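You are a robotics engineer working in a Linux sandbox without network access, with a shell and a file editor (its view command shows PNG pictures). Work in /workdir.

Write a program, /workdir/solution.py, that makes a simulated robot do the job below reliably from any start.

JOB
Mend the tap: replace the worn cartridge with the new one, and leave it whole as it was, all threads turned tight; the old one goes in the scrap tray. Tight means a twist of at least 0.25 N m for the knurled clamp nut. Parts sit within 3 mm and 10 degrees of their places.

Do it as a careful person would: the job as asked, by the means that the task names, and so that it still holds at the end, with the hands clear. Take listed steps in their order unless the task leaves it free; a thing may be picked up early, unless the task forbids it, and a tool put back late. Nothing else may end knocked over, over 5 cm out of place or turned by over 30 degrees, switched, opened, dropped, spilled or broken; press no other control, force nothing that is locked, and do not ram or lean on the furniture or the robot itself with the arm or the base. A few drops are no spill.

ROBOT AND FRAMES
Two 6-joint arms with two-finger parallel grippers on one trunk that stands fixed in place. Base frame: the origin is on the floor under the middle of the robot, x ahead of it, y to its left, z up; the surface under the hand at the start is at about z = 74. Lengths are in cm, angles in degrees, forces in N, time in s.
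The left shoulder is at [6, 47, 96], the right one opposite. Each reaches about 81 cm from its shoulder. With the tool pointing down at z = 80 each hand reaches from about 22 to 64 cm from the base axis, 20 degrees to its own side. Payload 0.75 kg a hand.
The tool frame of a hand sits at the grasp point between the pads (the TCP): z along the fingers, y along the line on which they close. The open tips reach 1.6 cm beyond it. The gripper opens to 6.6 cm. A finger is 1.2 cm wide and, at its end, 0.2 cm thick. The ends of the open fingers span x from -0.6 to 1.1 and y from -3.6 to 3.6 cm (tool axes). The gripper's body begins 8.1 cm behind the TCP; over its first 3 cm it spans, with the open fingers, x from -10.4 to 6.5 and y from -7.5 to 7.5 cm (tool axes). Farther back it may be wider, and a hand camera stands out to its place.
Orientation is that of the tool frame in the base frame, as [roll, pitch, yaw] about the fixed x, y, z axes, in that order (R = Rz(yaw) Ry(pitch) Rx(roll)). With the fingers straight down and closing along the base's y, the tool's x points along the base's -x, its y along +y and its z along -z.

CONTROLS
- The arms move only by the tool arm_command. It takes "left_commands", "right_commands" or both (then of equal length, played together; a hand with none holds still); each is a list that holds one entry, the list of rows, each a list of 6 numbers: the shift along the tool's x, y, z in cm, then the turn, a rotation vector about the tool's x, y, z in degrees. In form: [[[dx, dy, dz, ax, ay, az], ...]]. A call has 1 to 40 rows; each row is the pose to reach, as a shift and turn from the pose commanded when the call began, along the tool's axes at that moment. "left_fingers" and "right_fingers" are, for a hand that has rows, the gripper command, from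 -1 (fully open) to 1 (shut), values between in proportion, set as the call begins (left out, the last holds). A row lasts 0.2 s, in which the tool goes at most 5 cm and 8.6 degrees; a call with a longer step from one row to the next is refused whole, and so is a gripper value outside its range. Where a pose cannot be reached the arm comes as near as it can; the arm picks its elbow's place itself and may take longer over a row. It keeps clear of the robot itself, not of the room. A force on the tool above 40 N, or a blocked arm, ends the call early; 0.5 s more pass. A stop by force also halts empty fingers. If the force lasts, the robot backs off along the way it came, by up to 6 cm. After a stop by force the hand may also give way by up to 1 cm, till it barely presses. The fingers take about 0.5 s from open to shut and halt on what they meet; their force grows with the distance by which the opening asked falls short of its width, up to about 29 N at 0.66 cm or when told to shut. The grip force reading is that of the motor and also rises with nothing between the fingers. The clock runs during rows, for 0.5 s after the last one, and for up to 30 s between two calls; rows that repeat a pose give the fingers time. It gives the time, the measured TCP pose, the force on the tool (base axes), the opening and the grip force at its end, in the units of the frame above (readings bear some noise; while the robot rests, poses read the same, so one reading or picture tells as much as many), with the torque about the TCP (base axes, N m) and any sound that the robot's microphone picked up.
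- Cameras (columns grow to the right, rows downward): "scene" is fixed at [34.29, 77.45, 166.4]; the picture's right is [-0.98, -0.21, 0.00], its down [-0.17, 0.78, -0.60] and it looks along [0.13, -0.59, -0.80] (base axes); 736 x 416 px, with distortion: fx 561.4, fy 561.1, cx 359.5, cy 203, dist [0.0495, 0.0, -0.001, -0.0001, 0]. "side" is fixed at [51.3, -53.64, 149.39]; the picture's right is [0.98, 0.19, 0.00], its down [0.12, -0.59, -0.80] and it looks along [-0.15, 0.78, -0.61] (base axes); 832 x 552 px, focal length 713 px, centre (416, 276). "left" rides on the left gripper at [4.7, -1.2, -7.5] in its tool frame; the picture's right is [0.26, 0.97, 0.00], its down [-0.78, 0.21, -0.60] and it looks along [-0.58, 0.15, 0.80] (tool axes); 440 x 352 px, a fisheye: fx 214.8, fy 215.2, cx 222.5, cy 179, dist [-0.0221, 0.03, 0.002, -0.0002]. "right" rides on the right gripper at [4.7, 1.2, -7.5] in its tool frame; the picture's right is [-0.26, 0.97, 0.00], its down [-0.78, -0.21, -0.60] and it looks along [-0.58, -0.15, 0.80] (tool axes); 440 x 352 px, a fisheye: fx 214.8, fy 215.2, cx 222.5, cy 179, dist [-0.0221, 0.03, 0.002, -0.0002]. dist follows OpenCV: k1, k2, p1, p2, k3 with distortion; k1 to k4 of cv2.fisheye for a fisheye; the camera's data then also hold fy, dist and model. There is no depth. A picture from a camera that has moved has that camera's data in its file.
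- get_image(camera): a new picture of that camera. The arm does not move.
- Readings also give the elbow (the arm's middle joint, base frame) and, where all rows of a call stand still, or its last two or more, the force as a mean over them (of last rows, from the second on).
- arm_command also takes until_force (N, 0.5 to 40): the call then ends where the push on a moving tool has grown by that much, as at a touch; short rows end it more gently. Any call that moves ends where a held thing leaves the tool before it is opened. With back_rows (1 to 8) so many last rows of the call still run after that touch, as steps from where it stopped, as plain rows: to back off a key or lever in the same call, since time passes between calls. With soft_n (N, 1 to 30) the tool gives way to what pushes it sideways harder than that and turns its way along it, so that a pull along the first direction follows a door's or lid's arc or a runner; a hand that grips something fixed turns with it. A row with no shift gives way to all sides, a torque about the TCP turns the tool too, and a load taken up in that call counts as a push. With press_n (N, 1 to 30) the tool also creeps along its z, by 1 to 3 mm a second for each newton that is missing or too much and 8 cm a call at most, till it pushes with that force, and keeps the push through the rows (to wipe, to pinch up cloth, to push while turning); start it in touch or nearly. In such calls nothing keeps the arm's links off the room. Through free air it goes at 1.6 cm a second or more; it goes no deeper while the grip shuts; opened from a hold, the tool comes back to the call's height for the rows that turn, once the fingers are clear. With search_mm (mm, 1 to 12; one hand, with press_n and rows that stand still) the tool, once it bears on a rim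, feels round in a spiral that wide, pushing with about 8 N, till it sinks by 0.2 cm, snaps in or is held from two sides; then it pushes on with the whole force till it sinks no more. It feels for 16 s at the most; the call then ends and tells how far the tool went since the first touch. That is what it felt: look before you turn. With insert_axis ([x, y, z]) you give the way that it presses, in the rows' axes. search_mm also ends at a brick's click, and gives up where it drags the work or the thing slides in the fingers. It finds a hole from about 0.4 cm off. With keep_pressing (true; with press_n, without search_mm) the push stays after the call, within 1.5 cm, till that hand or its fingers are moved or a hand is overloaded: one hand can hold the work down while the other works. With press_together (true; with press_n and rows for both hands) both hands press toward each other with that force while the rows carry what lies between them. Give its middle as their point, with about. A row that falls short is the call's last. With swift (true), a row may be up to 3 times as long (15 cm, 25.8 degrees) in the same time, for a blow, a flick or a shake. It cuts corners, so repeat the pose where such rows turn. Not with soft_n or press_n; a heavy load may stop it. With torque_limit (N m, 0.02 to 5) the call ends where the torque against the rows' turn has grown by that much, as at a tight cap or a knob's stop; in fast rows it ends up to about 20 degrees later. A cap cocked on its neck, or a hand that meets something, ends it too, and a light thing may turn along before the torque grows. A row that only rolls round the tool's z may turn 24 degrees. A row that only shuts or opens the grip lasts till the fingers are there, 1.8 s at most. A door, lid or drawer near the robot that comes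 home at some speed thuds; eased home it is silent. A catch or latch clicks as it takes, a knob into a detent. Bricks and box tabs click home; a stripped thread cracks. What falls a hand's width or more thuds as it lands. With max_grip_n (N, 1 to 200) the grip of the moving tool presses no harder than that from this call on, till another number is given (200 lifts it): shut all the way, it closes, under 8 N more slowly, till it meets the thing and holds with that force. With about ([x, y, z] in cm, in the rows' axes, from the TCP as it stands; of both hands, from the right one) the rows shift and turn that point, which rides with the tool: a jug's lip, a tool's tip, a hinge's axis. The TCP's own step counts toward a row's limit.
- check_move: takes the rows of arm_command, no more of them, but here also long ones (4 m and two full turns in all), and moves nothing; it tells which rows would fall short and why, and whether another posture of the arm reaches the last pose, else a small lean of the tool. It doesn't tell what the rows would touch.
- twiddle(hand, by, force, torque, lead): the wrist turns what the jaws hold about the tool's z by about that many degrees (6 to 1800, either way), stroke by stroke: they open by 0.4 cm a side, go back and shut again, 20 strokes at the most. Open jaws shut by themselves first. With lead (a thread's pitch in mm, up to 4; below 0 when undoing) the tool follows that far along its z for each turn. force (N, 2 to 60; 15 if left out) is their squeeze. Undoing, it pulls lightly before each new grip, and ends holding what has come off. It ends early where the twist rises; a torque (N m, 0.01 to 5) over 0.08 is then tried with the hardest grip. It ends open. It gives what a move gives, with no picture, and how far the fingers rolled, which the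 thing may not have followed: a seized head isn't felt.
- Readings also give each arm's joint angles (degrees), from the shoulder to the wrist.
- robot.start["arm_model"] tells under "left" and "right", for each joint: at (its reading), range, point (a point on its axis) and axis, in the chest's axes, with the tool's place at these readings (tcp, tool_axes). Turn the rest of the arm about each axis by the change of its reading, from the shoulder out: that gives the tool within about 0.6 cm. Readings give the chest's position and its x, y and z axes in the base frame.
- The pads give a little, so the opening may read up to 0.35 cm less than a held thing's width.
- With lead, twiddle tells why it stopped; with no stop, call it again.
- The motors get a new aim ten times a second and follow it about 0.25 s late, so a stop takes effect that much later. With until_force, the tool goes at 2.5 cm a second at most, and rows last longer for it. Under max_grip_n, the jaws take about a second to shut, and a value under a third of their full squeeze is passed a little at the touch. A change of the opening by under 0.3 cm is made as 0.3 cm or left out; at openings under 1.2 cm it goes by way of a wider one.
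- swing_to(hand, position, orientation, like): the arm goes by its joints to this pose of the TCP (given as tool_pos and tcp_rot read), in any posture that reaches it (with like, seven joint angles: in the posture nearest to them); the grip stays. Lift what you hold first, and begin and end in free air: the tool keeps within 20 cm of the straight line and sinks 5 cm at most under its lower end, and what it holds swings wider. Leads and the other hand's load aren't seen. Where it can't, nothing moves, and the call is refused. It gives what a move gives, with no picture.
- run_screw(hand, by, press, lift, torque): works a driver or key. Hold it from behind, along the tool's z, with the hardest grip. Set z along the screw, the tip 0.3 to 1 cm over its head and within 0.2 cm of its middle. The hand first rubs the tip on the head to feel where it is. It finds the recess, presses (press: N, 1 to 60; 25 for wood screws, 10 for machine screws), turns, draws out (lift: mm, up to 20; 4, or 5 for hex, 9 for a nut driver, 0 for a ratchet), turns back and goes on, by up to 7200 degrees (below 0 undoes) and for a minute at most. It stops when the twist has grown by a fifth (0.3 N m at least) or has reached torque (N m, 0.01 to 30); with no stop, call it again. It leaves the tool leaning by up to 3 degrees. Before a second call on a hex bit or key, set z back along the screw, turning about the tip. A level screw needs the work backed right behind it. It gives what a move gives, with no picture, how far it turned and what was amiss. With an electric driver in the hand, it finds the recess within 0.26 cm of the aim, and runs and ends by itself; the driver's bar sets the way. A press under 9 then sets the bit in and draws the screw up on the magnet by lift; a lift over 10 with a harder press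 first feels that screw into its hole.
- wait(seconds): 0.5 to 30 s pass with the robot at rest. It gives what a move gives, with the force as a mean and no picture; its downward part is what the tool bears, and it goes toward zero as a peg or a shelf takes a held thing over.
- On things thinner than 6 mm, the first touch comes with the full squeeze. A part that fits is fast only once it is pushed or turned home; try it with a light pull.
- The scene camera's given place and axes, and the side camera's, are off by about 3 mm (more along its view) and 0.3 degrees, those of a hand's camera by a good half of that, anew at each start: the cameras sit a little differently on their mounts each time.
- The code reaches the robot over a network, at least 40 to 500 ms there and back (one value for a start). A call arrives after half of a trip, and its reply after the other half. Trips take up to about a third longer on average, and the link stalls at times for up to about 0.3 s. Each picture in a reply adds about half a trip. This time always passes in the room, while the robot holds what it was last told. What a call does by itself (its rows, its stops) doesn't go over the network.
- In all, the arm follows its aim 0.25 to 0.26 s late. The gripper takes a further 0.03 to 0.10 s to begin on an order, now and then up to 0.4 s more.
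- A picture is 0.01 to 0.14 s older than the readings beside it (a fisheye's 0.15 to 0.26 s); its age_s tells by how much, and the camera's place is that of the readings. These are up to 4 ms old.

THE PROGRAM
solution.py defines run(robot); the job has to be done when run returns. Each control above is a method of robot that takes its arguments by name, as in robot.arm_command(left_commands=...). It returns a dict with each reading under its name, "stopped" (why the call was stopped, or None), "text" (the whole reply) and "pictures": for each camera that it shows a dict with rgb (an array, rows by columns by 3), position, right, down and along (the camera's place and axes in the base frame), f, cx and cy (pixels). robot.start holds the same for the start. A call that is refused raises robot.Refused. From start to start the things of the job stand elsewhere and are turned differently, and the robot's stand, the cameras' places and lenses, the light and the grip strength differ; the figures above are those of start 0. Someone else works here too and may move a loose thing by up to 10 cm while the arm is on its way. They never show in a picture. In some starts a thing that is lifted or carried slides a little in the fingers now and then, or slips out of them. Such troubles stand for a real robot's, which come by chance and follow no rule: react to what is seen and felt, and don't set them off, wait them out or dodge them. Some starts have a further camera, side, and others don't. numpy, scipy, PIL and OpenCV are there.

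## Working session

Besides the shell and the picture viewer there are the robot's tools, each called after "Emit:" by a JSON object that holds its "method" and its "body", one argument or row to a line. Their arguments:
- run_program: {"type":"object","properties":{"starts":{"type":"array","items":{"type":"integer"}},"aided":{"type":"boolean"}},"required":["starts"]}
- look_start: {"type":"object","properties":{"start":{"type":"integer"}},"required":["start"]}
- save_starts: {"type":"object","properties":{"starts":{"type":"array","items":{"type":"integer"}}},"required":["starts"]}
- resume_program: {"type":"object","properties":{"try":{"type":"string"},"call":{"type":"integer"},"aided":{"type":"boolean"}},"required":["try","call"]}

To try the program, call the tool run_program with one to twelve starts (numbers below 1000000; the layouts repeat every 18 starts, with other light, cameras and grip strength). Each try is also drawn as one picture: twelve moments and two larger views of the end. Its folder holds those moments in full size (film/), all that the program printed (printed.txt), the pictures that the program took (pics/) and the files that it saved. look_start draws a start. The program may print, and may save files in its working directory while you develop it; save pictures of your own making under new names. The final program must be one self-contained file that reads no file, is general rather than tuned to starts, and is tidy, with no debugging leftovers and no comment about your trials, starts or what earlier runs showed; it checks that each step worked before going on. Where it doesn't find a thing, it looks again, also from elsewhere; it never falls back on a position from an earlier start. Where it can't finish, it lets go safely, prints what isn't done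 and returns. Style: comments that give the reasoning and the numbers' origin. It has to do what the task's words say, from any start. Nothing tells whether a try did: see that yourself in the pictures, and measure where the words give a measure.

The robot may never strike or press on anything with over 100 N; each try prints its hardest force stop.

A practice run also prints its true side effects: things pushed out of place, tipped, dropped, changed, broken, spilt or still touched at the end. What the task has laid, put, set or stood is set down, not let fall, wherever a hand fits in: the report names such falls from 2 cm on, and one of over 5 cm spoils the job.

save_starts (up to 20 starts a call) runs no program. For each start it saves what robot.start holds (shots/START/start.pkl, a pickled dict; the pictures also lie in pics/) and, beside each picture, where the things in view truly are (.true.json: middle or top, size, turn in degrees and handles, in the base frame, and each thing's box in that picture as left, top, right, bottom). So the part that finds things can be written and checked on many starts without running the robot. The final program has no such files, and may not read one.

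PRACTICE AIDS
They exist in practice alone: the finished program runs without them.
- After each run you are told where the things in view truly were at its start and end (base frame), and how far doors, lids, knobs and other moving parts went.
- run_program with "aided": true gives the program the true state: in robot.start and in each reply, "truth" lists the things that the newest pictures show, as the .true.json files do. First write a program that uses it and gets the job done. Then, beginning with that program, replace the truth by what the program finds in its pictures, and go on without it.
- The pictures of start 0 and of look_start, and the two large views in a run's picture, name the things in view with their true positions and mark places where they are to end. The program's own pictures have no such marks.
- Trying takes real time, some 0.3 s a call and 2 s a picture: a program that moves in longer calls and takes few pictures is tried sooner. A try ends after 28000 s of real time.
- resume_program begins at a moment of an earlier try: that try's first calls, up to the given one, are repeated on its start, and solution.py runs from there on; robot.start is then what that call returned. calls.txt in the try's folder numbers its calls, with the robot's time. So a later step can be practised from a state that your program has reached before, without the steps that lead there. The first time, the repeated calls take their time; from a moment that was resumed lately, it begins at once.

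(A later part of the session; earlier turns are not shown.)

Emit:
{"method": "resume_program", "body": {
  "try": "011_start14",
  "call": 325,
  "aided": true
}}

```text
start 14: the program crashed; ended at 505 s after 33 calls; force stops 0; side effects: mixer cartridge is still touched; picture: runs/019_start14/film.png
truly, at the start (base frame, cm): new cartridge middle [42.0, 5.2, 77.6], turned 106.0 degrees; chrome shroud middle [49.0, 20.0, 87.0], turned -90.0 degrees; tap lever middle [52.6, 20.0, 90.2], turned -90.0 degrees; mixer scrap top [56.3, 1.4, 74.4], turned -34.0 degrees; scrap tray middle [56.3, 1.4, 75.2], turned -34.0 degrees
truly, at the end (base frame, cm): new cartridge middle [49.2, 20.1, 89.0], turned -91.0 degrees; pressure ring middle [41.2, 48.4, 74.5], turned -91.0 degrees; knurled clamp nut middle [31.3, 48.1, 75.3], turned 64.0 degrees; chrome shroud middle [33.5, 37.3, 75.9], turned -90.0 degrees; tap lever middle [47.3, 37.1, 75.3], turned -90.0 degrees; worn cartridge middle [33.8, 22.0, 77.6], turned -91.0 degrees; mixer scrap top [56.3, 1.4, 74.4], turned -34.0 degrees; scrap tray middle [56.3, 1.4, 75.2], turned -34.0 degrees; leaflet middle [85.9, 16.8, 87.3], turned -90.0 degrees
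    tray None T [56.3, 1.4] y-34 t0 z74.0
> read_notch n 325 t 442 wall 2
    fit 0  q 0.77 [49.34 19.76 85.1 ] d [ 0.02 -0.04  0.  ] tilt 0.0 yaw 0.0 
    mark -179.8 clarity 10.2
[49.34 19.76 74.  ]
> pick_up new cartridge n 329 t 451 wall 12
> read_lug n 329 t 451 wall 12
    fit 1 new cart q 0.61 [42.26  5.04 73.98] d [-0.04  0.04 -0.02] tilt 0.8 yaw 0.0 T [42.0, 5.2] y106 t0 z74.0
    mark 16.2 clarity 72.8
    fit 2 new cart q 0.72 [42.23  5.06 74.01] d [-0.03  0.02  0.01] tilt 0.4 yaw 16.2 T [42.0, 5.2] y106 t0 z74.0
    grip left 0 calls 7 w 2.06 j6 -112 held [0.2  0.02 5.23] F [-1.   0.5  0.8]
> put_on new cartridge n 346 t 480 wall 46
    fit 3 new cart q 0.63 [49.63 19.77 88.55] d [0.24 0.08 0.1 ] tilt 3.1 yaw 180.0 T [48.9, 19.9] y-91 t0 z88.5
    press 4   4s d [ 0.09  0.09 -0.58] F [0.5 0.9 6.5] | anchored d [ 0.02 -0.01  0.  ] F [-1.3  1.5  8.4] foot [49.41 19.71 86.43] w 2.06
   STOP 357 stopped in row 2 (left hand): it sank and bears again, or is held from two sides
    press 7  {'search_mm': 4} 8s d [ 0.39  0.12 -1.07] F [ 1.1 -2.1  2.5] | anchored d [0.   0.01 0.  ] F [-0.3  0.   6.3] foot [49.78 19.91 85.36] w 2.06
wall 88 {'get_image': (4, 4), 'swing_to': (2, 3), 'arm_command': (27, 76)}
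Traceback (most recent call last):
  File "solution.py", line 1604, in run
    J.fit(J.new)
    ~~~~~^^^^^^^
  File "solution.py", line 1413, in fit
    self.put_on(part)
    ~~~~~~~~~~~^^^^^^
  File "solution.py", line 1549, in g
    try: return f(self,*a,**k)
                ~^^^^^^^^^^^^^
  File "solution.py", line 1263, in put_on
    raise Mishap(f"the {part.name} did not find its way in")
<run_path>.Mishap: the new cartridge did not find its way in
```

```bash
cd /workdir && wc -l src/*.py && cat src/a_head.py src/b_camera.py src/c_bench.py
```

```text
   95 src/a_head.py
  143 src/b_camera.py
  156 src/c_bench.py
  237 src/d_hand.py
  112 src/e_find.py
  203 src/f_part.py
  506 src/h_job.py
 1452 total
"""Replace the worn cartridge of a mixer tap.

The leaflet gives the stack from below: cartridge (lug in the notch), pressure ring, clamp nut,
shroud, lever (over the spout).  The left hand takes the stack off, stands the parts on the
bench and puts them back.  A cartridge that lies, or has to go, beyond its reach is passed on
by way of a spot on the bench that both hands reach.

The fits leave under a millimetre of play, while the arms' readings are off by millimetres and
degrees.  So the true pose of a hand is measured: the grain of the bench, seen by the fixed
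camera, is a map, and each picture of a hand's camera is matched to it.  All places below are
in that map's frame (close to the base frame), in cm and degrees.
"""
import contextlib
import copy
import functools
import itertools

import cv2
import numpy as np
from scipy.ndimage import gaussian_filter1d, map_coordinates, median_filter, uniform_filter1d
from scipy.optimize import least_squares
from scipy.spatial.transform import Rotation

BENCH_Z = 74.0
COLLAR_Z = BENCH_Z + 12.5       # the rim of the brass collar that takes the cartridge
UP = np.array([0.0, 0.0, 1.0])


class Trouble(Exception):
    """A step did not work and cannot be put right."""


class Mishap(Trouble):
    """A part slipped or would not go in; the step may be tried again."""


# ---------------------------------------------------------------------------------------------
# Geometry
# ---------------------------------------------------------------------------------------------

def turn(vector):
    """Rotation matrix of a rotation vector in degrees."""
    return Rotation.from_rotvec(np.array(vector, float), degrees=True).as_matrix()


def turn_of(matrix):
    """Rotation vector, in degrees, of a rotation matrix."""
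    return Rotation.from_matrix(matrix).as_rotvec(degrees=True)


def unit(v):
    return v / (np.linalg.norm(v, axis=-1, keepdims=True) + 1e-12)


def swing(a, b):
    """The smallest rotation that takes direction a to direction b."""
    axis = np.cross(a, b)
    return turn(unit(axis) * np.degrees(np.arctan2(np.linalg.norm(axis), np.dot(a, b))))


def angle_between(a, b):
    return np.degrees(np.arccos(np.clip(np.dot(unit(a), unit(b)), -1, 1)))


def wrap(angle):
    return (angle + 180) % 360 - 180


def bearing(v):
    return np.degrees(np.arctan2(v[1], v[0]))


def heading(angle):
    return np.array([np.cos(np.radians(angle)), np.sin(np.radians(angle)), 0.0])


def at_height(place, z):
    return np.array([place[0], place[1], z], float)


def apart(a, b):
    """Level distance between two places."""
    return float(np.hypot(a[0] - b[0], a[1] - b[1]))


def upright(R):
    """The orientation with its z axis set vertical."""
    return swing(R[:, 2], UP) @ R


def tool_rot(yaw, lean=0.0):
    """Fingers down, leaning ahead by `lean`.  At yaw 0 the camera is on the robot's side."""
    return turn([0, 0, yaw]) @ turn([0, -lean, 0]) @ np.diag([-1.0, 1.0, -1.0])


# ---------------------------------------------------------------------------------------------
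# Pictures
# ---------------------------------------------------------------------------------------------

def blur(image, sigma):
    return cv2.GaussianBlur(image, (0, 0), sigma)


def disc(radius):
    return cv2.getStructuringElement(cv2.MORPH_ELLIPSE, (2 * int(radius) + 1,) * 2)


class View:
    """One picture, with the lens and the pose (p, R) of its camera."""

    def __init__(self, picture):
        self.rgb = np.asarray(picture["rgb"])
        self.height, self.width = self.rgb.shape[:2]
        self.p = np.array(picture["position"], float)
        u, _, vt = np.linalg.svd(np.array([picture[k] for k in ("right", "down", "along")]).T)
        self.R = u @ vt
        self.focal = np.array([picture["f"], picture.get("fy", picture["f"])], float)
        self.centre = np.array([picture["cx"], picture["cy"]], float)
        self.fisheye = picture.get("model") == "fisheye"
        self.k = np.array(picture.get("dist", np.zeros(5)), float)
        self._tint = None

    def placed(self, p, R):
        """The same picture with another pose of the camera."""
        other = copy.copy(self)
        other.p, other.R = np.array(p, float), R
        return other

    def _bend(self, theta):
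        t, k = theta ** 2, self.k
        return 1 + t * (k[0] + t * (k[1] + t * (k[2] + t * k[3])))

    def _distort(self, a, b):
        k, r2 = self.k, a * a + b * b
        gain = 1 + r2 * (k[0] + r2 * (k[1] + r2 * k[4]))
        return (a * gain + 2 * k[2] * a * b + k[3] * (r2 + 2 * a * a),
                b * gain + k[2] * (r2 + 2 * b * b) + 2 * k[3] * a * b)

    def project(self, points):
        q = (np.asarray(points, float) - self.p) @ self.R
        x, y, z = q[..., 0], q[..., 1], q[..., 2]
        if self.fisheye:
            r = np.hypot(x, y) + 1e-9
            theta = np.arctan2(r, z)
            gain = theta * self._bend(theta) / r
            a, b = x * gain, y * gain
        else:
            z = np.maximum(z, 1e-3)
            a, b = self._distort(x / z, y / z)
        return np.stack([a, b], -1) * self.focal + self.centre

    def rays(self, pixels):
        q = (np.asarray(pixels, float) - self.centre) / self.focal
        a, b = q[..., 0], q[..., 1]
        if self.fisheye:
            r = theta = np.hypot(a, b) + 1e-9
            for _ in range(6):
                theta = r / self._bend(theta)
            rays = np.stack([np.sin(theta) * a / r, np.sin(theta) * b / r, np.cos(theta)], -1)
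        else:
            x, y = a, b
            for _ in range(6):
                da, db = self._distort(x, y)
                x, y = x + a - da, y + b - db
            rays = unit(np.stack([x, y, np.ones_like(x)], -1))
        return rays @ self.R.T

    def hit(self, pixels, z):
        """Where the rays of these pixels meet the level z (far away, if they don't)."""
        d = self.rays(pixels)
        return self.p + d * ((z - self.p[2]) / np.minimum(d[..., 2:], -1e-3))

    def pixels(self):
        return np.stack(np.meshgrid(np.arange(self.width), np.arange(self.height)), -1)

    def shows(self, pixels, margin=3):
        """Whether pixels lie in the picture; a fisheye's corners are dark from 1.09 f on."""
        u, v = pixels[..., 0], pixels[..., 1]
        inside = (u > margin) & (u < self.width - margin) & (v > margin) & (v < self.height - margin)
        if self.fisheye:
            inside &= np.linalg.norm((pixels - self.centre) / self.focal, axis=-1) < 1.06
        return inside

    def sample(self, image, points, how=cv2.INTER_LINEAR):
        """The values of an image of this view at a 2-D array of points."""
        uv = self.project(points).astype(np.float32)
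        return cv2.remap(image, uv[..., 0], uv[..., 1], how)

    def tint(self):
        """Redness log(r/g), yellowness log(g/b) and lightness log(g), less those of the bench.

        Measured against the bench, they don't depend on the camera's gain or colour cast.
        """
        if self._tint is None:
            log = np.log(blur(self.rgb.astype(np.float32), 0.7) + 4)
            tint = np.dstack([log[..., 0] - log[..., 1], log[..., 1] - log[..., 2], log[..., 1]])
            spot = self.hit(self.pixels(), BENCH_Z)
            near = (np.abs(spot[..., 0] - 43) < 25) & (np.abs(spot[..., 1] - 15) < 50)
            warm = tint[near & (tint[..., 0] > 0.03) & (tint[..., 1] > 0.1) & (tint[..., 2] > np.log(50))]
            if len(warm) < 500:
                warm = tint.reshape(-1, 3)
            # The bench has the commonest of the warm colours.
            counts, reds, yellows = np.histogram2d(warm[:, 0], warm[:, 1], 50)
            i, j = np.unravel_index(blur(counts, 1.5).argmax(), counts.shape)
            wood = warm[np.hypot(warm[:, 0] - reds[i], (warm[:, 1] - yellows[j]) / 2) < 0.08]
            self._tint = tint - np.median(wood if len(wood) else warm, 0)
        return self._tint


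def level_grid(centre, z, half, step):
    """A square of points at the level z; rows run along x, columns along y."""
    s = np.arange(-round(half / step), round(half / step) + 1) * step
    x, y = np.meshgrid(centre[0] + s, centre[1] + s, indexing="ij")
    return np.dstack([x, y, np.full_like(x, z)])


def find_edges(view, image, points, tangents, reach, signed=False):
    """Look across the picture of a contour, `reach` pixels to either side, for the best edge.

    Gives the edges' pixels, the contour's normals and the edges' steepness.  With `signed`,
    only edges count that get lighter toward the contour's left.
    """
    uv = view.project(points)
    along = unit(view.project(points + 1e-3 * tangents) - uv)
    normal = np.c_[along[:, 1], -along[:, 0]]
    s = np.arange(-reach - 2, reach + 2.01, 0.25)
    line = uv[:, None] + s[None, :, None] * normal[:, None]
    slopes = np.array([gaussian_filter1d(map_coordinates(
        channel, [line[..., 1], line[..., 0]], order=1, mode="nearest"), 3, axis=1, order=1) * 4
        for channel in np.moveaxis(np.atleast_3d(image), 2, 0)])
    steep = slopes.mean(0) if signed else np.sqrt((slopes ** 2).mean(0))
    # Only true peaks count, and of two like ones the nearer.
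    peak = (steep >= np.roll(steep, 1, 1)) & (steep > np.roll(steep, -1, 1)) & (np.abs(s) <= reach)
    best = (steep * peak * (1 - 0.5 * (s / reach) ** 2)).argmax(1)
    rows = np.arange(len(uv))
    return uv + s[best, None] * normal, normal, (steep * peak)[rows, best] * view.shows(uv)


# ---------------------------------------------------------------------------------------------
# The bench as a map
# ---------------------------------------------------------------------------------------------

def band_pass(image, mask, fine, coarse):
    """Keep the detail between two scales (pixels), from the masked pixels alone."""
    def mean(sigma):
        return blur(image * mask, sigma) / (blur(mask, sigma) + 1e-4)
    return (mean(fine) - mean(coarse)) * mask


class Bench:
    """The grain of the bench from above, and the matching of pictures to it."""

    STEP = 0.125                # cm a cell: about a hand camera's pixel from working height

    def __init__(self):
        x, y = np.meshgrid(np.arange(16, 92, self.STEP), np.arange(-44, 76, self.STEP), indexing="ij")
        self.points = np.dstack([x, y, np.full_like(x, BENCH_Z)])
        self.views = []
        self.hidden = np.zeros((0, 4))      # balls (x, y, z, radius) that may mirror the wood
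        self.rebuild()

    def wood(self, view):
        """The picture's log lightness, and the mask of what has the bench's colour."""
        red, yellow, light = np.moveaxis(view.tint(), 2, 0)
        rays = view.rays(view.pixels())
        usable = (light > -0.9) & (rays[..., 2] < -0.3) & view.shows(view.pixels(), 1)
        plain = usable & (np.abs(red) < 0.1) & (np.abs(yellow) < 0.2)
        # Knots are redder, as the tap's block is, but under 4.5 cm across.
        brown = usable & ~plain & (red > 0) & (red < 0.4) & (np.abs(yellow) < 0.25)
        count, labels, stats, middles = cv2.connectedComponentsWithStats((~plain).astype(np.uint8))
        size = stats[:, 2:4].max(1) * np.linalg.norm(view.hit(middles, BENCH_Z) - view.p, axis=1)
        share = np.bincount(labels.ravel(), brown.ravel(), count) / np.maximum(stats[:, 4], 1)
        mask = plain | ((size / view.focal[0] < 4.5) & (share > 0.95))[labels]
        for ball in self.hidden:
            way = ball[:3] - view.p
            mask &= rays @ unit(way) < np.sqrt(max(0, 1 - ball[3] ** 2 / (way @ way)))
        return (np.log(view.rgb.astype(np.float32).mean(2) + 4),
                cv2.erode(mask.astype(np.uint8), disc(2)).astype(np.float32))

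    @staticmethod
    def flatten(view, image, mask, points):
        return (view.sample(image, points, cv2.INTER_CUBIC),
                (view.sample(mask, points) > 0.99).astype(np.float32))

    def rebuild(self):
        views, self.views = self.views, []
        self.total = np.zeros(self.points.shape[:2], np.float32)
        self.weight = np.zeros_like(self.total)
        for view in views:
            self.add(view)

    def add(self, view):
        """Blend a picture of known pose into the map; finer pixels count for more."""
        image, mask = self.flatten(view, *self.wood(view), self.points)
        distance = np.linalg.norm(self.points - view.p, axis=2)
        cells_a_pixel = distance ** 2 / (view.p[2] - BENCH_Z) / view.focal[0] / self.STEP
        weight = (mask / (1 + cells_a_pixel ** 2)).astype(np.float32)
        self.total += weight * band_pass(image, mask, 0.3, 2.0 / self.STEP)
        self.weight += weight
        self.views.append(view)

    def rescale(self, factor, about):
        """Stretch the map's frame about a point of the bench."""
        self.views = [v.placed(about + factor * (v.p - about), v.R) for v in self.views]
        self.rebuild()

    def is_bare(self, place, radius):
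        """Whether the pictures showed nothing but wood round this place."""
        near = np.hypot(self.points[..., 0] - place[0], self.points[..., 1] - place[1]) < radius
        return near.any() and (self.weight[near] > 0).mean() > 0.97

    def shows_bare(self, view, place, radius):
        """Whether a picture shows wood at most of the square round this place."""
        return self.flatten(view, *self.wood(view), level_grid(place, BENCH_Z, radius, 0.25))[1].mean() > 0.6

    def _layer(self, view, skip):
        """The part of the map that a camera may see, with every skip-th cell."""
        reach = 1.5 * (view.p[2] - BENCH_Z) + 4
        middle = view.hit(view.centre, BENCH_Z) * 0.5 + view.p * 0.5
        if not view.fisheye:
            middle, reach = self.points.mean((0, 1)), 100
        low, high = [np.maximum(0, (middle[:2] + d - self.points[0, 0, :2]) / self.STEP).astype(int)
                     for d in (-reach, reach)]
        part = np.s_[low[0]:high[0]:skip, low[1]:high[1]:skip]
        grain = self.total / (self.weight + 1e-9)
        return (self.points[part], blur(grain, 0.4 * skip)[part],
                (self.weight[part] > 0).astype(np.float32))

    def _refine(self, view, picture, layer, scales, rounds, prior):
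        """Gauss-Newton on the camera's pose; gives the view and the grains' correlation."""
        points, grain, known = layer
        cell = points[1, 0, 0] - points[0, 0, 0]
        image = blur(picture[0], 0.4 * cell / self.STEP)
        start, stiffness = prior
        score = 0.0
        for _ in range(rounds):
            seen, mask = self.flatten(view, image, picture[1], points)
            mask *= known
            ok = cv2.erode(mask, disc(1)) > 0
            if ok.sum() * cell ** 2 < 60:       # less than 60 cm2 of common wood says nothing
                return view, 0.0
            a, b = [band_pass(g, mask, scales[0] / cell, scales[1] / cell) for g in (seen, grain)]
            a, b = a / a[ok].std(), b / b[ok].std()
            dx, dy = [g[ok] for g in np.gradient((a + b) / 2, cell)]
            ray = points[ok] - view.p
            pull = np.c_[dx, dy, -(dx * ray[:, 0] + dy * ray[:, 1]) / ray[:, 2]]
            jacobian = np.c_[pull, np.radians(np.cross(ray, pull))]
            misfit = (a - b)[ok]
            spread = 1.48 * np.median(np.abs(misfit)) + 0.05
            # Steep rays count most; misfits are alike over about 1 cm2, which makes one sample.
            weight = unit(ray)[:, 2] ** 2 / (1 + (misfit / (1.5 * spread)) ** 2) * (cell / spread) ** 2
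            drift = np.r_[view.p - start.p, turn_of(view.R @ start.R.T)]
            step = 1.2 * np.linalg.solve(jacobian.T @ (jacobian * weight[:, None]) + np.diag(stiffness),
                                         jacobian.T @ (weight * misfit) - stiffness * drift)
            view = view.placed(view.p + step[:3], turn(step[3:]) @ view.R)
            score = np.average(a[ok] * b[ok], weights=weight) / np.sqrt(
                np.average(a[ok] ** 2, weights=weight) * np.average(b[ok] ** 2, weights=weight))
            if np.abs(step).max() < 0.08 * cell:
                break
        return view, score

    def _guesses(self, view, picture, layer, spread):
        """The best few poses among tilts of up to `spread` degrees, each at its best shift."""
        points, grain, known = layer
        cell, slack = points[1, 0, 0] - points[0, 0, 0], 5
        target = np.pad(band_pass(grain, known, 0.6, 2.5 / cell), slack)
        image, found = blur(picture[0], 1.6), []
        tilts = np.arange(-spread, spread + 0.1, 2.0)
        for tilt in [(a, b, c) for a in tilts for b in tilts for c in (-3, 0, 3)]:
            guess = view.placed(view.p, turn(tilt) @ view.R)
            seen, mask = self.flatten(guess, image, picture[1], points)
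            seen = np.clip(band_pass(seen, mask * known, 0.6, 2.5 / cell), -0.06, 0.06)
            match = cv2.matchTemplate(target, seen, cv2.TM_CCORR) / (np.linalg.norm(seen) + 1e-6)
            i, j = np.unravel_index(match.argmax(), match.shape)
            found.append((match.max(), guess.placed(view.p + cell * np.array([i - slack, j - slack, 0]),
                                                    guess.R)))
        return [guess for _, guess in sorted(found, key=lambda f: -f[0])[:5]]

    def match(self, view, cm, degrees):
        """The view with its true pose, given one that is good to about so many cm and degrees.

        Also gives the correlation of the picture with the map: about 0.9 where they fit.
        """
        picture = self.wood(view)
        prior = view, 1 / np.repeat([cm, degrees], 3) ** 2.0
        coarse = self._layer(view, 4)
        guesses = self._guesses(view, picture, coarse, 2 * round(degrees)) if degrees >= 2 else [view]
        view, score = max((self._refine(g, picture, coarse, (0.5, 2.5), 8, prior) for g in guesses),
                          key=lambda found: found[1])
        for skip, scales in ((2, (0.25, 1.2)), (1, (0.15, 0.8)))[:2 if view.fisheye else 1]:
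            view, score = self._refine(view, picture, self._layer(view, skip), scales, 7, prior)
        return view, score
```

```bash
cd /workdir && cat src/d_hand.py src/e_find.py
```

```text
# ---------------------------------------------------------------------------------------------
# A hand
# ---------------------------------------------------------------------------------------------

class Hand:
    """One arm with its gripper and camera.  p and R are the tool's true pose."""

    OPEN = 6.6
    TRAVEL_Z = 96.0     # a cartridge hanging from here passes 4 cm over the tap's collar
    # The outline of the +y fingertip, open, as the hand's camera sees it (tool axes).
    FINGERTIP = np.array([[1.04, 4.32, 0.38], [0.91, 3.3, 1.65], [-0.09, 3.27, 1.58], [-0.85, 3.5, -0.51]])

    def __init__(self, robot, side, bench):
        self.robot, self.side, self.bench = robot, side, bench
        self.shoulder = np.array([6.0, 47.0 if side == "left" else -47.0, 96.0])
        self._take(robot.start)
        self.aim_p, self.aim_R = self.read_p, self.read_R       # the commanded pose
        self.shift, self.twist = np.zeros(3), np.eye(3)         # the true pose less the one read
        self.matched_at, self.score = None, 0.0
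        self.part, self.grasp, self.lean = None, None, 0        # what it holds, and how
        self.home = np.array([28.0, 1.05 * self.shoulder[1], 104.0])
        view = View(robot.start["pictures"][side])
        self.mount_R = self.read_R.T @ view.R
        self.mount = self._find_mount(view.placed(self.read_R.T @ (view.p - self.read_p), self.mount_R))

    def _take(self, reply):
        def reading(name):
            return np.array(reply[f"{self.side}_{name}"], float)
        self.read_p = reading("tool_pos")
        self.read_R = Rotation.from_euler("xyz", reading("tcp_rot"), degrees=True).as_matrix()
        self.force, self.moment = reading("contact_force"), reading("moment")
        self.width = float(reading("width"))
        self.joints = reading("joint angles")
        # The last joint's angle, counted like a yaw.
        self.wrist = self.joints[-1] * (1 if self.side == "left" else -1)
        self.stopped = reply.get("stopped")

    def _find_mount(self, view):
        """The camera's true place on the gripper, from the dark fingertips in its picture."""
        points, tangents = [], []
        for side in (-1, 1):
            corners = self.FINGERTIP * [1, side, 1]
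            for a, b in zip(corners, corners[1:]):
                points += [a + t * (b - a) for t in np.linspace(0.15, 0.85, 8)]
                tangents += [side * (a - b)] * 8
        points, tangents = np.array(points), np.array(tangents)
        grey, given = view.rgb.astype(float).mean(2), view.p
        for reach in (10, 5, 3):
            edges, normals, _ = find_edges(view, grey, points, tangents, reach, signed=True)

            def misfit(p):
                off = ((view.placed(p, view.R).project(points) - edges) * normals).sum(1)
                return np.r_[off, p - given]
            view = view.placed(least_squares(misfit, view.p, loss="cauchy", f_scale=0.5).x, view.R)
        return view.p

    @property
    def p(self):
        return self.read_p + self.shift

    @property
    def R(self):
        return self.twist @ self.read_R

    def azimuth(self, place):
        """The direction in which the arm reaches out for a place: the middle of the wrist's yaw."""
        return bearing(place - self.shoulder)

    def reaches(self, p, R):
        """The wrist lies 20 cm behind the tool point, and gets 60.6 cm from the shoulder."""
        return np.linalg.norm(p - 20 * R[:, 2] - self.shoulder) < 59.5

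    def overhead(self, place, R):
        """The point at travelling height over a place, or the nearest that the arm reaches."""
        p = at_height(place, max(place[2], self.TRAVEL_Z))
        while not self.reaches(p, R) and apart(p, self.shoulder) > 30:
            p = p - 0.25 * heading(self.azimuth(p))
        return p

    # -- holding ------------------------------------------------------------------------------

    def hold(self, part):
        """Note the part's pose in the tool's frame."""
        self.part, self.grasp = part, (self.R.T @ (part.foot - self.p), self.R.T @ part.R)

    def load(self):
        """The pose of the held part, if it still sits in the fingers as last noted."""
        return self.p + self.R @ self.grasp[0], self.R @ self.grasp[1]

    def carrying_to(self, foot, yaw):
        """The tool's pose, at about this yaw, that has the held part upright with its foot here."""
        R = tool_rot(yaw, self.lean)
        R = swing(R @ self.grasp[1][:, 2], UP) @ R
        return foot - R @ self.grasp[0], R

    # -- seeing -------------------------------------------------------------------------------

    def look(self, learn=False):
        """Take a picture, and measure the hand's true pose by it; `learn` adds it to the map."""
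        picture = self.robot.get_image(camera=self.side)["pictures"][self.side]
        view = View(picture).placed(self.p + self.R @ self.mount, self.R @ self.mount_R)
        # The readings' error changes by about 0.3 cm and 1 degree over 10 cm.
        way = 100 if self.matched_at is None else np.linalg.norm(self.read_p - self.matched_at)
        cm, degrees = min(1.5, 0.1 + 0.03 * way), min(3, 0.6 + 0.07 * way)
        found, self.score = self.bench.match(view, cm, degrees)
        if self.score < 0.6 and degrees < 2:
            found, self.score = self.bench.match(view, 0.6, 2)
        if self.score < 0.6:
            return view
        R = found.R @ self.mount_R.T
        self.twist, self.shift = R @ self.read_R.T, found.p - R @ self.mount - self.read_p
        self.matched_at = self.read_p
        if learn and self.score > 0.8:
            self.bench.add(found)
        return found

    # -- moving -------------------------------------------------------------------------------

    def _command(self, rows, **options):
        """Play rows, and keep track of the commanded pose."""
        rows = [[float(v) for v in row] for row in rows]
        self._take(self.robot.arm_command(**{f"{self.side}_commands": [rows]}, **options))
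        self.aim_p = self.aim_p + self.aim_R @ rows[-1][:3]
        self.aim_R = self.aim_R @ turn(rows[-1][3:])
        # A stop, or a pose out of reach, makes where the arm got to the commanded pose.
        if self.stopped or np.linalg.norm(self.aim_p - self.read_p) > 4:
            self.aim_p, self.aim_R = self.read_p, self.read_R
        if self.part and (self.width < self.part.width - 0.5 or "left the tool" in str(self.stopped)):
            raise Mishap(f"the {self.part.name} slipped")

    def press(self, force, seconds, way=-UP, **options):
        """Creep straight down (or up) till the hand pushes with this force; then stop pushing."""
        try:
            self._command([np.zeros(6)] * round(seconds / 0.2), press_n=force,
                          insert_axis=(self.aim_R.T @ way).tolist(), **options)
        finally:
            self.anchor()

    def anchor(self):
        """Make the measured pose the commanded one, which pressing has moved by an unknown way."""
        p, R = self.read_p, self.read_R
        self._take(self.robot.swing_to(
            hand=self.side, position=p.tolist(), like=self.joints.tolist(),
            orientation=Rotation.from_matrix(R).as_euler("xyz", degrees=True).tolist()))
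        self.aim_p, self.aim_R = p, R

    def nudge(self, shift, rotation=(0, 0, 0), pace=2.5, **options):
        """Shift and turn the commanded pose (base axes), at most `pace` cm a row."""
        row = np.r_[self.aim_R.T @ shift, self.aim_R.T @ rotation]
        count = int(min(39, 1 + 1.58 * max(np.linalg.norm(shift) / pace, np.linalg.norm(rotation) / 8)))
        eased = (1 - np.cos(np.pi * np.arange(1, count + 1) / count)) / 2
        self._command([row * part for part in np.r_[eased, 1]], **options)

    def roll(self, angle, rise=0.0, pace=20, **options):
        """Turn the last joint alone; counter-clockwise from above counts positive."""
        count = int(min(39, np.ceil(abs(angle) / pace)))
        row = np.array([0, 0, -rise, 0, 0, -angle])
        self._command([row * min(1, (i + 1) / count) for i in range(count + 1)], **options)

    def relax(self):
        """Command the pose that the hand is in, so that it neither pushes nor springs off."""
        self.nudge(self.read_p - self.aim_p, turn_of(self.read_R @ self.aim_R.T))

    def shut(self, force=200):
        self._command([np.zeros(6)] * 2, max_grip_n=force, **{f"{self.side}_fingers": 1})

    def open(self, width=OPEN):
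        """Open the fingers; a jolt halts them, so the order may have to be repeated."""
        self.part = None
        for _ in range(4):
            self._command([np.zeros(6)] * 2, **{f"{self.side}_fingers": 1 - 2 * width / self.OPEN})
            if self.width > width - 0.3 and not self.stopped:
                return
        raise Trouble(f"the {self.side} gripper does not open")

    def move(self, p, R, pace=2.5):
        """Go straight to a pose through free air, to within the joints' friction (1 to 2 cm)."""
        # A big change of yaw has to go the way round that the wrist's stops allow.
        wrist = wrap(bearing(R[:, 1]) - 90 - self.azimuth(p))
        if abs(wrist - self.wrist) > 100:
            self.roll(np.clip(wrist, -160, 160) - self.wrist)
        self.nudge(p - self.shift - self.aim_p, turn_of(self.twist.T @ R @ self.aim_R.T), pace)
        if self.stopped or np.linalg.norm(p - self.p) > 4:
            raise Trouble(f"the {self.side} arm did not get through")

    def correct(self, p, R, **options):
        """Add the pose's error to the command.  Repeated, this works through the friction."""
        self.nudge(p - self.p, turn_of(self.twist.T @ R @ self.read_R.T), **options)

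    def settle(self, p, R, within=0.05):
        for _ in range(8):
            if (apart(p, self.p) < within and abs(p[2] - self.p[2]) < 0.15 + within
                    and np.linalg.norm(turn_of(R @ self.R.T)) < 0.5 + 3 * within):
                return
            self.correct(p, R)

    def lift(self, z):
        """Rise to about this height; friction holds a rising hand 1.5 cm under its command."""
        for _ in range(3):
            if self.p[2] < z - 1:
                self.nudge(UP * max(z + 1 - self.shift[2] - self.aim_p[2], z - self.p[2]))

    def travel(self, p, R):
        """Go over everything to a pose."""
        if apart(p, self.p) > 2.5 or np.linalg.norm(turn_of(R @ self.R.T)) > 20:
            if self.p[2] < self.TRAVEL_Z - 2:
                self.move(self.overhead(at_height(self.p, self.TRAVEL_Z + 1), self.R), self.R)
            self.move(self.overhead(p, R), R)
        if np.linalg.norm(p - self.shift - self.aim_p) > 0.5:
            self.move(p, R)

    def slide(self, p, R, step=0.3, push=4):
        """Go up or down to p in short steps, each of which corrects the sideways error.

        Gives False if something holds the hand up, with `push` newtons, before it gets there.
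        The force reading is mostly friction, so only its growth since the last free step counts.
        """
        way, free = np.sign(p[2] - self.p[2]), None
        for _ in range(80):
            z, left = self.p[2], way * (p[2] - self.p[2])
            if left < 0.04:
                return True
            asked = min(step, left + 0.02)
            self.correct(at_height(p, z + way * asked), R)
            against = -way * self.force[2]
            if way * (self.p[2] - z) > 0.6 * asked:
                free = against if free is None else min(against, free + 0.5)
            if self.stopped or against > push + (8 if free is None else free):
                return False
        return False

    def park(self):
        """Out of the other arm's way and of the fixed camera's view."""
        if np.linalg.norm(self.p - self.home) > 5:
            self.travel(self.home, tool_rot(0))


# ---------------------------------------------------------------------------------------------
# Finding things by their colours (as tints, so against the bench; grey is -0.2, -0.33)
# ---------------------------------------------------------------------------------------------

def is_block(red, yellow, light):
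    return (red > 0.09) & (red < 0.38) & (yellow > -0.08) & (light < -0.25) & (light > -1.2)


def is_tray(red, yellow, light):
    return (red > 0.3) & (yellow < -0.05) & (light > -1.6)


def is_blue(red, yellow, light):
    return (red < -0.36) & (yellow < -0.6)


def is_wood(red, yellow, light):
    return (np.abs(red) < 0.1) & (np.abs(yellow) < 0.2) & (light > -0.9)


def colour_map(view, colour, grid):
    """The share of that colour at the points of a level grid."""
    mask = colour(*np.moveaxis(view.tint(), 2, 0)) & view.shows(view.pixels(), 0)
    return view.sample(mask.astype(np.float32), grid)


def find_block(view):
    """The middle of the brown block that bears the tap (3 cm high, 10 by 14), or None."""
    grid = level_grid([47, 15], BENCH_Z + 3, 30, 0.25)
    brown = colour_map(view, is_block, grid)
    i, j = np.unravel_index(blur(brown, 16).argmax(), brown.shape)
    brown = cv2.morphologyEx(brown * (np.linalg.norm(grid - grid[i, j], axis=2) < 13), cv2.MORPH_OPEN, disc(3))
    if brown.sum() / 16 < 50:       # cm2; the tap itself hides a third of the block
        return None
    return at_height(cv2.minAreaRect(grid[brown > 0.5][:, :2].astype(np.float32))[0], BENCH_Z)


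def find_tray(view, near, reach):
    """The middle of the red tray (12 by 10, 2.5 high) within `reach` of a place, or None.

    The rectangle is sought that holds the most red and the least wood, so it may be partly hidden.
    """
    cell = 0.25
    grid = level_grid(near, BENCH_Z + 1.5, reach + 8, cell)
    votes = (colour_map(view, is_tray, grid) - colour_map(view, is_wood, grid)) * cell ** 2
    square = level_grid((0, 0), 0, 8, cell)
    areas = np.max([cv2.filter2D(votes, -1, np.float32(
        (np.abs(square @ heading(a)) < 6) & (np.abs(square @ heading(a + 90)) < 5)))
        for a in range(0, 180, 6)], axis=0)
    if areas.max() < 55:            # cm2, of 120
        return None
    return at_height(grid[areas > areas.max() - 2].mean(0), BENCH_Z)


def find_blue(view, near, reach):
    """The foot of the blue cartridge within `reach` of a place, or None.

    It is blue from 1 to 4.5 cm over the bench and, unlike the leaflet's print, stands on wood.
    """
    cell = 0.25
    levels = [level_grid(near, BENCH_Z + z, reach + 5, cell) for z in (0, 1.5, 3, 4.5)]
    blue = np.mean([blur(colour_map(view, is_blue, grid), 0.6 / cell) for grid in levels[1:]], axis=0)
    score = blue * (blur(colour_map(view, is_wood, levels[0]), 3 / cell) > 0.25)
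    if score.max() < 0.45:
        return None
    return levels[0][np.unravel_index(score.argmax(), score.shape)]


def find_dots(view, near, reach):
    """The pixels of the red and the blue dot on a lever whose top is near this place, or None.

    The dots are 0.6 cm across and 1.2 cm apart.  Differences of the colour channels show them
    alike whether the chrome round them mirrors something dark or light.
    """
    r, g, b = np.moveaxis(view.rgb.astype(np.float32), 2, 0)
    strengths, cell = (r - 2 * g + b, b - r), 0.075
    grid = level_grid(near, near[2], reach + 1.5, cell)
    red, blue = [blur(s, 0.15 / cell) - blur(s, 0.5 / cell)
                 for s in (view.sample(strength, grid) for strength in strengths)]
    best = 0, None
    for angle in range(0, 360, 10):
        step = heading(angle)[:2] * DOT_GAP / cell
        both = np.minimum(red, cv2.warpAffine(blue, np.c_[np.eye(2), -step[::-1]], blue.shape[::-1]))
        at = np.unravel_index(both.argmax(), both.shape)
        if both[at] > best[0]:
            best = both[at], grid[at] + np.outer([0, DOT_GAP], heading(angle))
    if best[0] < 6:                 # grey levels; the dots give 15 to 50, the rest under 4
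        return None
    pixels, found = view.pixels(), []
    for strength, place in zip(strengths, best[1]):
        uv = view.project(place)
        for _ in range(3):
            size = np.linalg.norm(pixels - uv, axis=2) * np.linalg.norm(place - view.p) / view.focal[0]
            floor = np.median(strength[(size > 0.45) & (size < 0.7)])
            weight = strength[size < 0.55] - floor
            weight = np.clip(weight / weight.max(), 0.3, 0.7) - 0.3
            uv = weight @ pixels[size < 0.55] / weight.sum()
        found.append(uv)
    return np.array(found)


def meet(origins, directions):
    """The point nearest to some rays, and how far the worst of them passes by it."""
    across = np.eye(3) - directions[:, :, None] * directions[:, None, :]
    point = np.linalg.solve(across.sum(0), np.einsum("nij,nj->i", across, origins))
    return point, np.linalg.norm(np.einsum("nij,nj->ni", across, point - origins), axis=1).max()


DOT_GAP = 1.2
LEVER_TOP = BENCH_Z + 17.5
```

```bash
cd /workdir && cat src/f_part.py
```

```text
# ---------------------------------------------------------------------------------------------
# The round parts
# ---------------------------------------------------------------------------------------------

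GREY = (-0.19, -0.27)


class Part:
    """A round part of the tap.  Its pose (foot, R) is that of its foot, with z along its axis."""

    name = ""
    drums = rims = ()   # its solid, as (radius, bottom, top), and its edges, as (radius, height)
    matt = False        # whether its sides show too; polished ones mirror the wood
    face = None         # a circle (radius, height) on which it shows its tint (red, yellow)
    tint = None
    seat_z = None       # the height of its foot in the whole tap
    entry = None        # how far over its seat it can first catch on something
    sunk = None         # how far over its seat it is past that, and stops at worst in its fit
    tight_fit = False
    grip = None         # the height of the tool point over its foot
    width = None        # the fingers' opening on it
    squeeze = 200       # newtons; 200 is all that the gripper has
    spans = (0,)        # the points along its x axis that need room on the bench
    aim = None          # the bearing that its x axis has in the tap, where that matters

    def __init__(self):
        self.foot, self.R = None, np.eye(3)

    def on_tap(self):
        return self.foot[2] > BENCH_Z + 8

    def grasp_point(self, foot, R):
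        """The tool point that has the pads' middle (0.25, 0, 0.8 in the tool) on its axis."""
        return foot + (self.grip - 0.8) * UP - R @ [0.25, 0, 0.8]

    def outline(self, view, foot, R, count):
        """Points and tangents (in the part's axes) of the contours that a camera sees."""
        eye, points, tangents = R.T @ (view.p - foot), [], []
        for radius, z in self.rims:
            for angle in np.linspace(0, 360, count, endpoint=False):
                points.append(at_height(radius * heading(angle), z))
                tangents.append(heading(angle + 90))
        for radius, bottom, top in self.drums:
            if self.matt and apart(eye, (0, 0)) > 2 * radius:
                aside = np.degrees(np.arccos(radius / apart(eye, (0, 0))))
                for z in np.linspace(bottom + 0.3, top - 0.3, count // 8):
                    points += [at_height(radius * heading(bearing(eye) + a), z) for a in (-aside, aside)]
                    tangents += [UP, UP]
        points = np.array(points)
        sight = points[:, None] + unit(eye - points)[:, None] * np.arange(0.1, 8, 0.1)[:, None]
        r, z = np.hypot(sight[..., 0], sight[..., 1]), sight[..., 2]
        hidden = np.any([(r < radius - 0.02) & (z > bottom) & (z < top)
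                         for radius, bottom, top in self.drums], axis=(0, 2))
        if foot[2] > BENCH_Z + 8:       # on the tap, what is under the collar's rim is covered
            hidden |= foot[2] + points[:, 2] < COLLAR_Z - 0.5
        return points[~hidden], np.array(tangents)[~hidden]

    def _guesses(self, view, foot, R, slack):
        """The few feet, within the slack, at which the most edges run along the contours."""
        dv, du = np.gradient(blur(np.log(view.rgb.astype(np.float32) + 20), 1.2), axis=(0, 1))
        tensor = np.dstack([(du * du).sum(2), (du * dv).sum(2), (dv * dv).sum(2)])
        # From 3 % a pixel on, faint edges count almost as much as strong ones.
        tensor = blur(tensor / (tensor[..., :1] + tensor[..., 2:] + 0.03 ** 2), 1.0)
        tensor *= view.shows(view.pixels())[..., None]
        step = max(2.5 * np.linalg.norm(foot + self.grip * R[:, 2] - view.p) / view.focal[0], slack[0] / 60)
        shifts = np.stack(np.meshgrid(*[np.arange(-int(s / step), int(s / step) + 1) * step
                                        for s in slack]), -1).reshape(-1, 3)
        points, tangents = self.outline(view, foot, R, 24)
        places = foot + shifts[:, None] + points @ R.T
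        u, v = np.moveaxis(unit(view.project(places + 0.01 * tangents @ R.T) - view.project(places)), 2, 0)
        uu, uv, vv = np.moveaxis(view.sample(tensor, places), 2, 0)
        scores = ((uu - vv) * (v * v - u * u) - 4 * uv * u * v).mean(1)
        guesses = []
        while len(guesses) < 4 and scores.max() > 0:
            best = shifts[scores.argmax()]
            guesses.append((foot + best, R))
            scores[np.linalg.norm(shifts - best, axis=1) < 0.5] = 0
        return guesses

    def _refine(self, view, foot, R, prior, slack):
        """Fit the contours to the edges; gives the share of them that was seen, and the pose."""
        def pose(x):
            return prior + x[:3], turn([x[3], x[4], 0]) @ R

        def off(x):
            at, rotation = pose(x)
            return ((view.project(at + points @ rotation.T) - edges) * normals).sum(1)

        def misfit(x):
            # Neighbouring edges err alike, so each counts little, and far ones hardly at all.
            return np.r_[0.5 * weight * np.arctan(off(x) / 0.7), 2 * x / slack]
        x = np.r_[foot - prior, 0, 0]
        for reach in (4, 3, 2):
            at, rotation = pose(x)
            points, tangents = self.outline(view, at, rotation, 48)
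            edges, normals, steep = find_edges(
                view, view.rgb.astype(np.float32), at + points @ rotation.T, tangents @ rotation.T, reach)
            weight = np.clip(steep / 2 - 0.5, 0, 1)     # grain and noise give 1 grey level a pixel
            x = x + least_squares(lambda step: misfit(x + step), np.zeros(5), max_nfev=15).x
        at, rotation = pose(x)
        face = np.array([[at_height(self.face[0] * heading(a), self.face[1]) for a in range(0, 360, 15)]])
        tint = np.median(view.sample(view.tint(), at + face @ rotation.T)[0], axis=0)
        return np.mean(weight * (np.abs(off(x)) < 1)) * (apart(tint, self.tint) < 0.35), at, rotation

    def fit(self, view, foot, R, aside, height, tilt):
        """How well (0 to 1) the picture shows the part near a pose, and the pose that it shows.

        It may be off by so many cm aside and in height, and by so many degrees of tilt.
        """
        slack = np.array([aside, aside, height, tilt, tilt])
        fits = [self._refine(view, *guess, foot, slack) for guess in self._guesses(view, foot, R, slack[:3])]
        return max(fits, key=lambda found: found[0], default=(0.0, foot, R))


class Lever(Part):
    """Its x axis runs along the blade; the blue dot is on its +y side."""

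    name = "lever"
    drums, rims = [(2.1, 0, 2.3), (1.9, 2.3, 2.57)], [(2.1, 2.3), (1.9, 2.57)]
    face, tint = (1.4, 2.57), GREY
    seat_z, entry, sunk, tight_fit = BENCH_Z + 14.9, 1.7, 1.1, True
    grip, width = 2.1, 4.06
    spans = (0, 7)

    def _guesses(self, view, foot, R, slack):
        top = self.drums[-1][2]
        dots = find_dots(view, foot + top * UP, slack[0])
        if dots is None:
            return []
        heights = foot[2] + top + np.arange(-int(slack[2] / 0.4), int(slack[2] / 0.4) + 1) * 0.4
        return [((red + blue) / 2 - top * UP, turn(UP * (bearing(blue - red) - 90)))
                for red, blue in (view.hit(dots, z) for z in heights)]


class Shroud(Part):
    name = "shroud"
    drums, rims = [(2.75, 0, 3.3), (2.35, 3.3, 3.7)], [(2.75, 3.3), (2.35, 3.7), (1.2, 3.7)]
    face, tint = (1.8, 3.7), GREY
    seat_z, entry, sunk, tight_fit = BENCH_Z + 11.1, 2.9, 1.5, True
    grip, width = 2.5, 5.39


class Nut(Part):
    name = "clamp nut"
    drums, rims = [(2.45, 0, 2.47)], [(2.45, 2.47), (1.19, 2.47)]
    face, tint = (1.8, 2.47), (0.02, 0.49)
    seat_z, entry, sunk = BENCH_Z + 11.5, 2.0, 0.85
    grip, width = 2.2, 4.86
    PITCH, THREAD = 0.15, 0.6       # cm a turn, and cm from tight to free


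class Ring(Part):
    name = "pressure ring"
    drums, rims = [(1.9, 0, 0.85)], [(1.9, 0), (1.9, 0.85), (1.16, 0.85)]
    face, tint = (1.5, 0.85), GREY
    seat_z, entry, sunk = BENCH_Z + 12.6, 2.5, 0.35
    grip, width, squeeze = 1.85, 3.68, 15


class WornCartridge(Part):
    """Body, neck and stem; it is held by the neck.  Its x axis points to the lug."""

    name = "worn cartridge"
    drums, matt = [(1.75, 0, 3.25), (1.06, 3.25, 5.3), (0.43, 5.3, 7.15)], True
    rims = [(1.75, 0.1), (1.75, 3.25), (1.06, 5.3), (0.43, 5.35), (0.43, 7.15)]
    face, tint = (0.75, 5.3), (-0.03, -0.13)
    seat_z, entry, sunk, tight_fit = BENCH_Z + 9.3, 3.2, 2.0, True
    grip, width = 5.35, 2.06


class NewCartridge(WornCartridge):
    name = "new cartridge"
    tint = (-0.62, -0.82)
    lug_read_at = None              # where it stood when the lug's direction was read


class Collar(Part):
    """The brass sleeve on the tap's body that takes the cartridge; it has the notch."""

    drums, rims = [(2.05, 0, 1.39)], [(2.08, 1.4), (1.82, 1.4)]
    face, tint = (1.95, 1.4), (0.02, 0.4)
    seat_z, grip = COLLAR_Z - 1.4, 1.4


def find_mark(view, centre, radius, width):
    """The bearing of the bluest stretch, `width` cm long, of a level circle.

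    That is the blue lug against the wood, or the notch in the brass collar.  Also gives how many
    times more it stands out than any other stretch.
    """
    image = view.rgb[..., 2].astype(np.float32) - view.rgb[..., 0]
    angles = np.arange(0.0, 360)
    circle = centre + np.array([[r * heading(a) for a in angles] for r in radius + np.array([-0.05, 0, 0.05])])
    profile = view.sample(image, circle).mean(0)
    span = round(np.degrees(width / radius))
    profile = profile - median_filter(profile, 3 * span, mode="wrap")
    means = uniform_filter1d(profile, span, mode="wrap")
    off = wrap(angles - means.argmax())
    weight = (np.clip(profile / means.max(), 0.3, 0.7) - 0.3) * (np.abs(off) < 0.8 * span)
    return (wrap(means.argmax() + weight @ off / weight.sum()),
            means.max() / max(means[np.abs(off) > 1.2 * span].max(), 1e-6))
```

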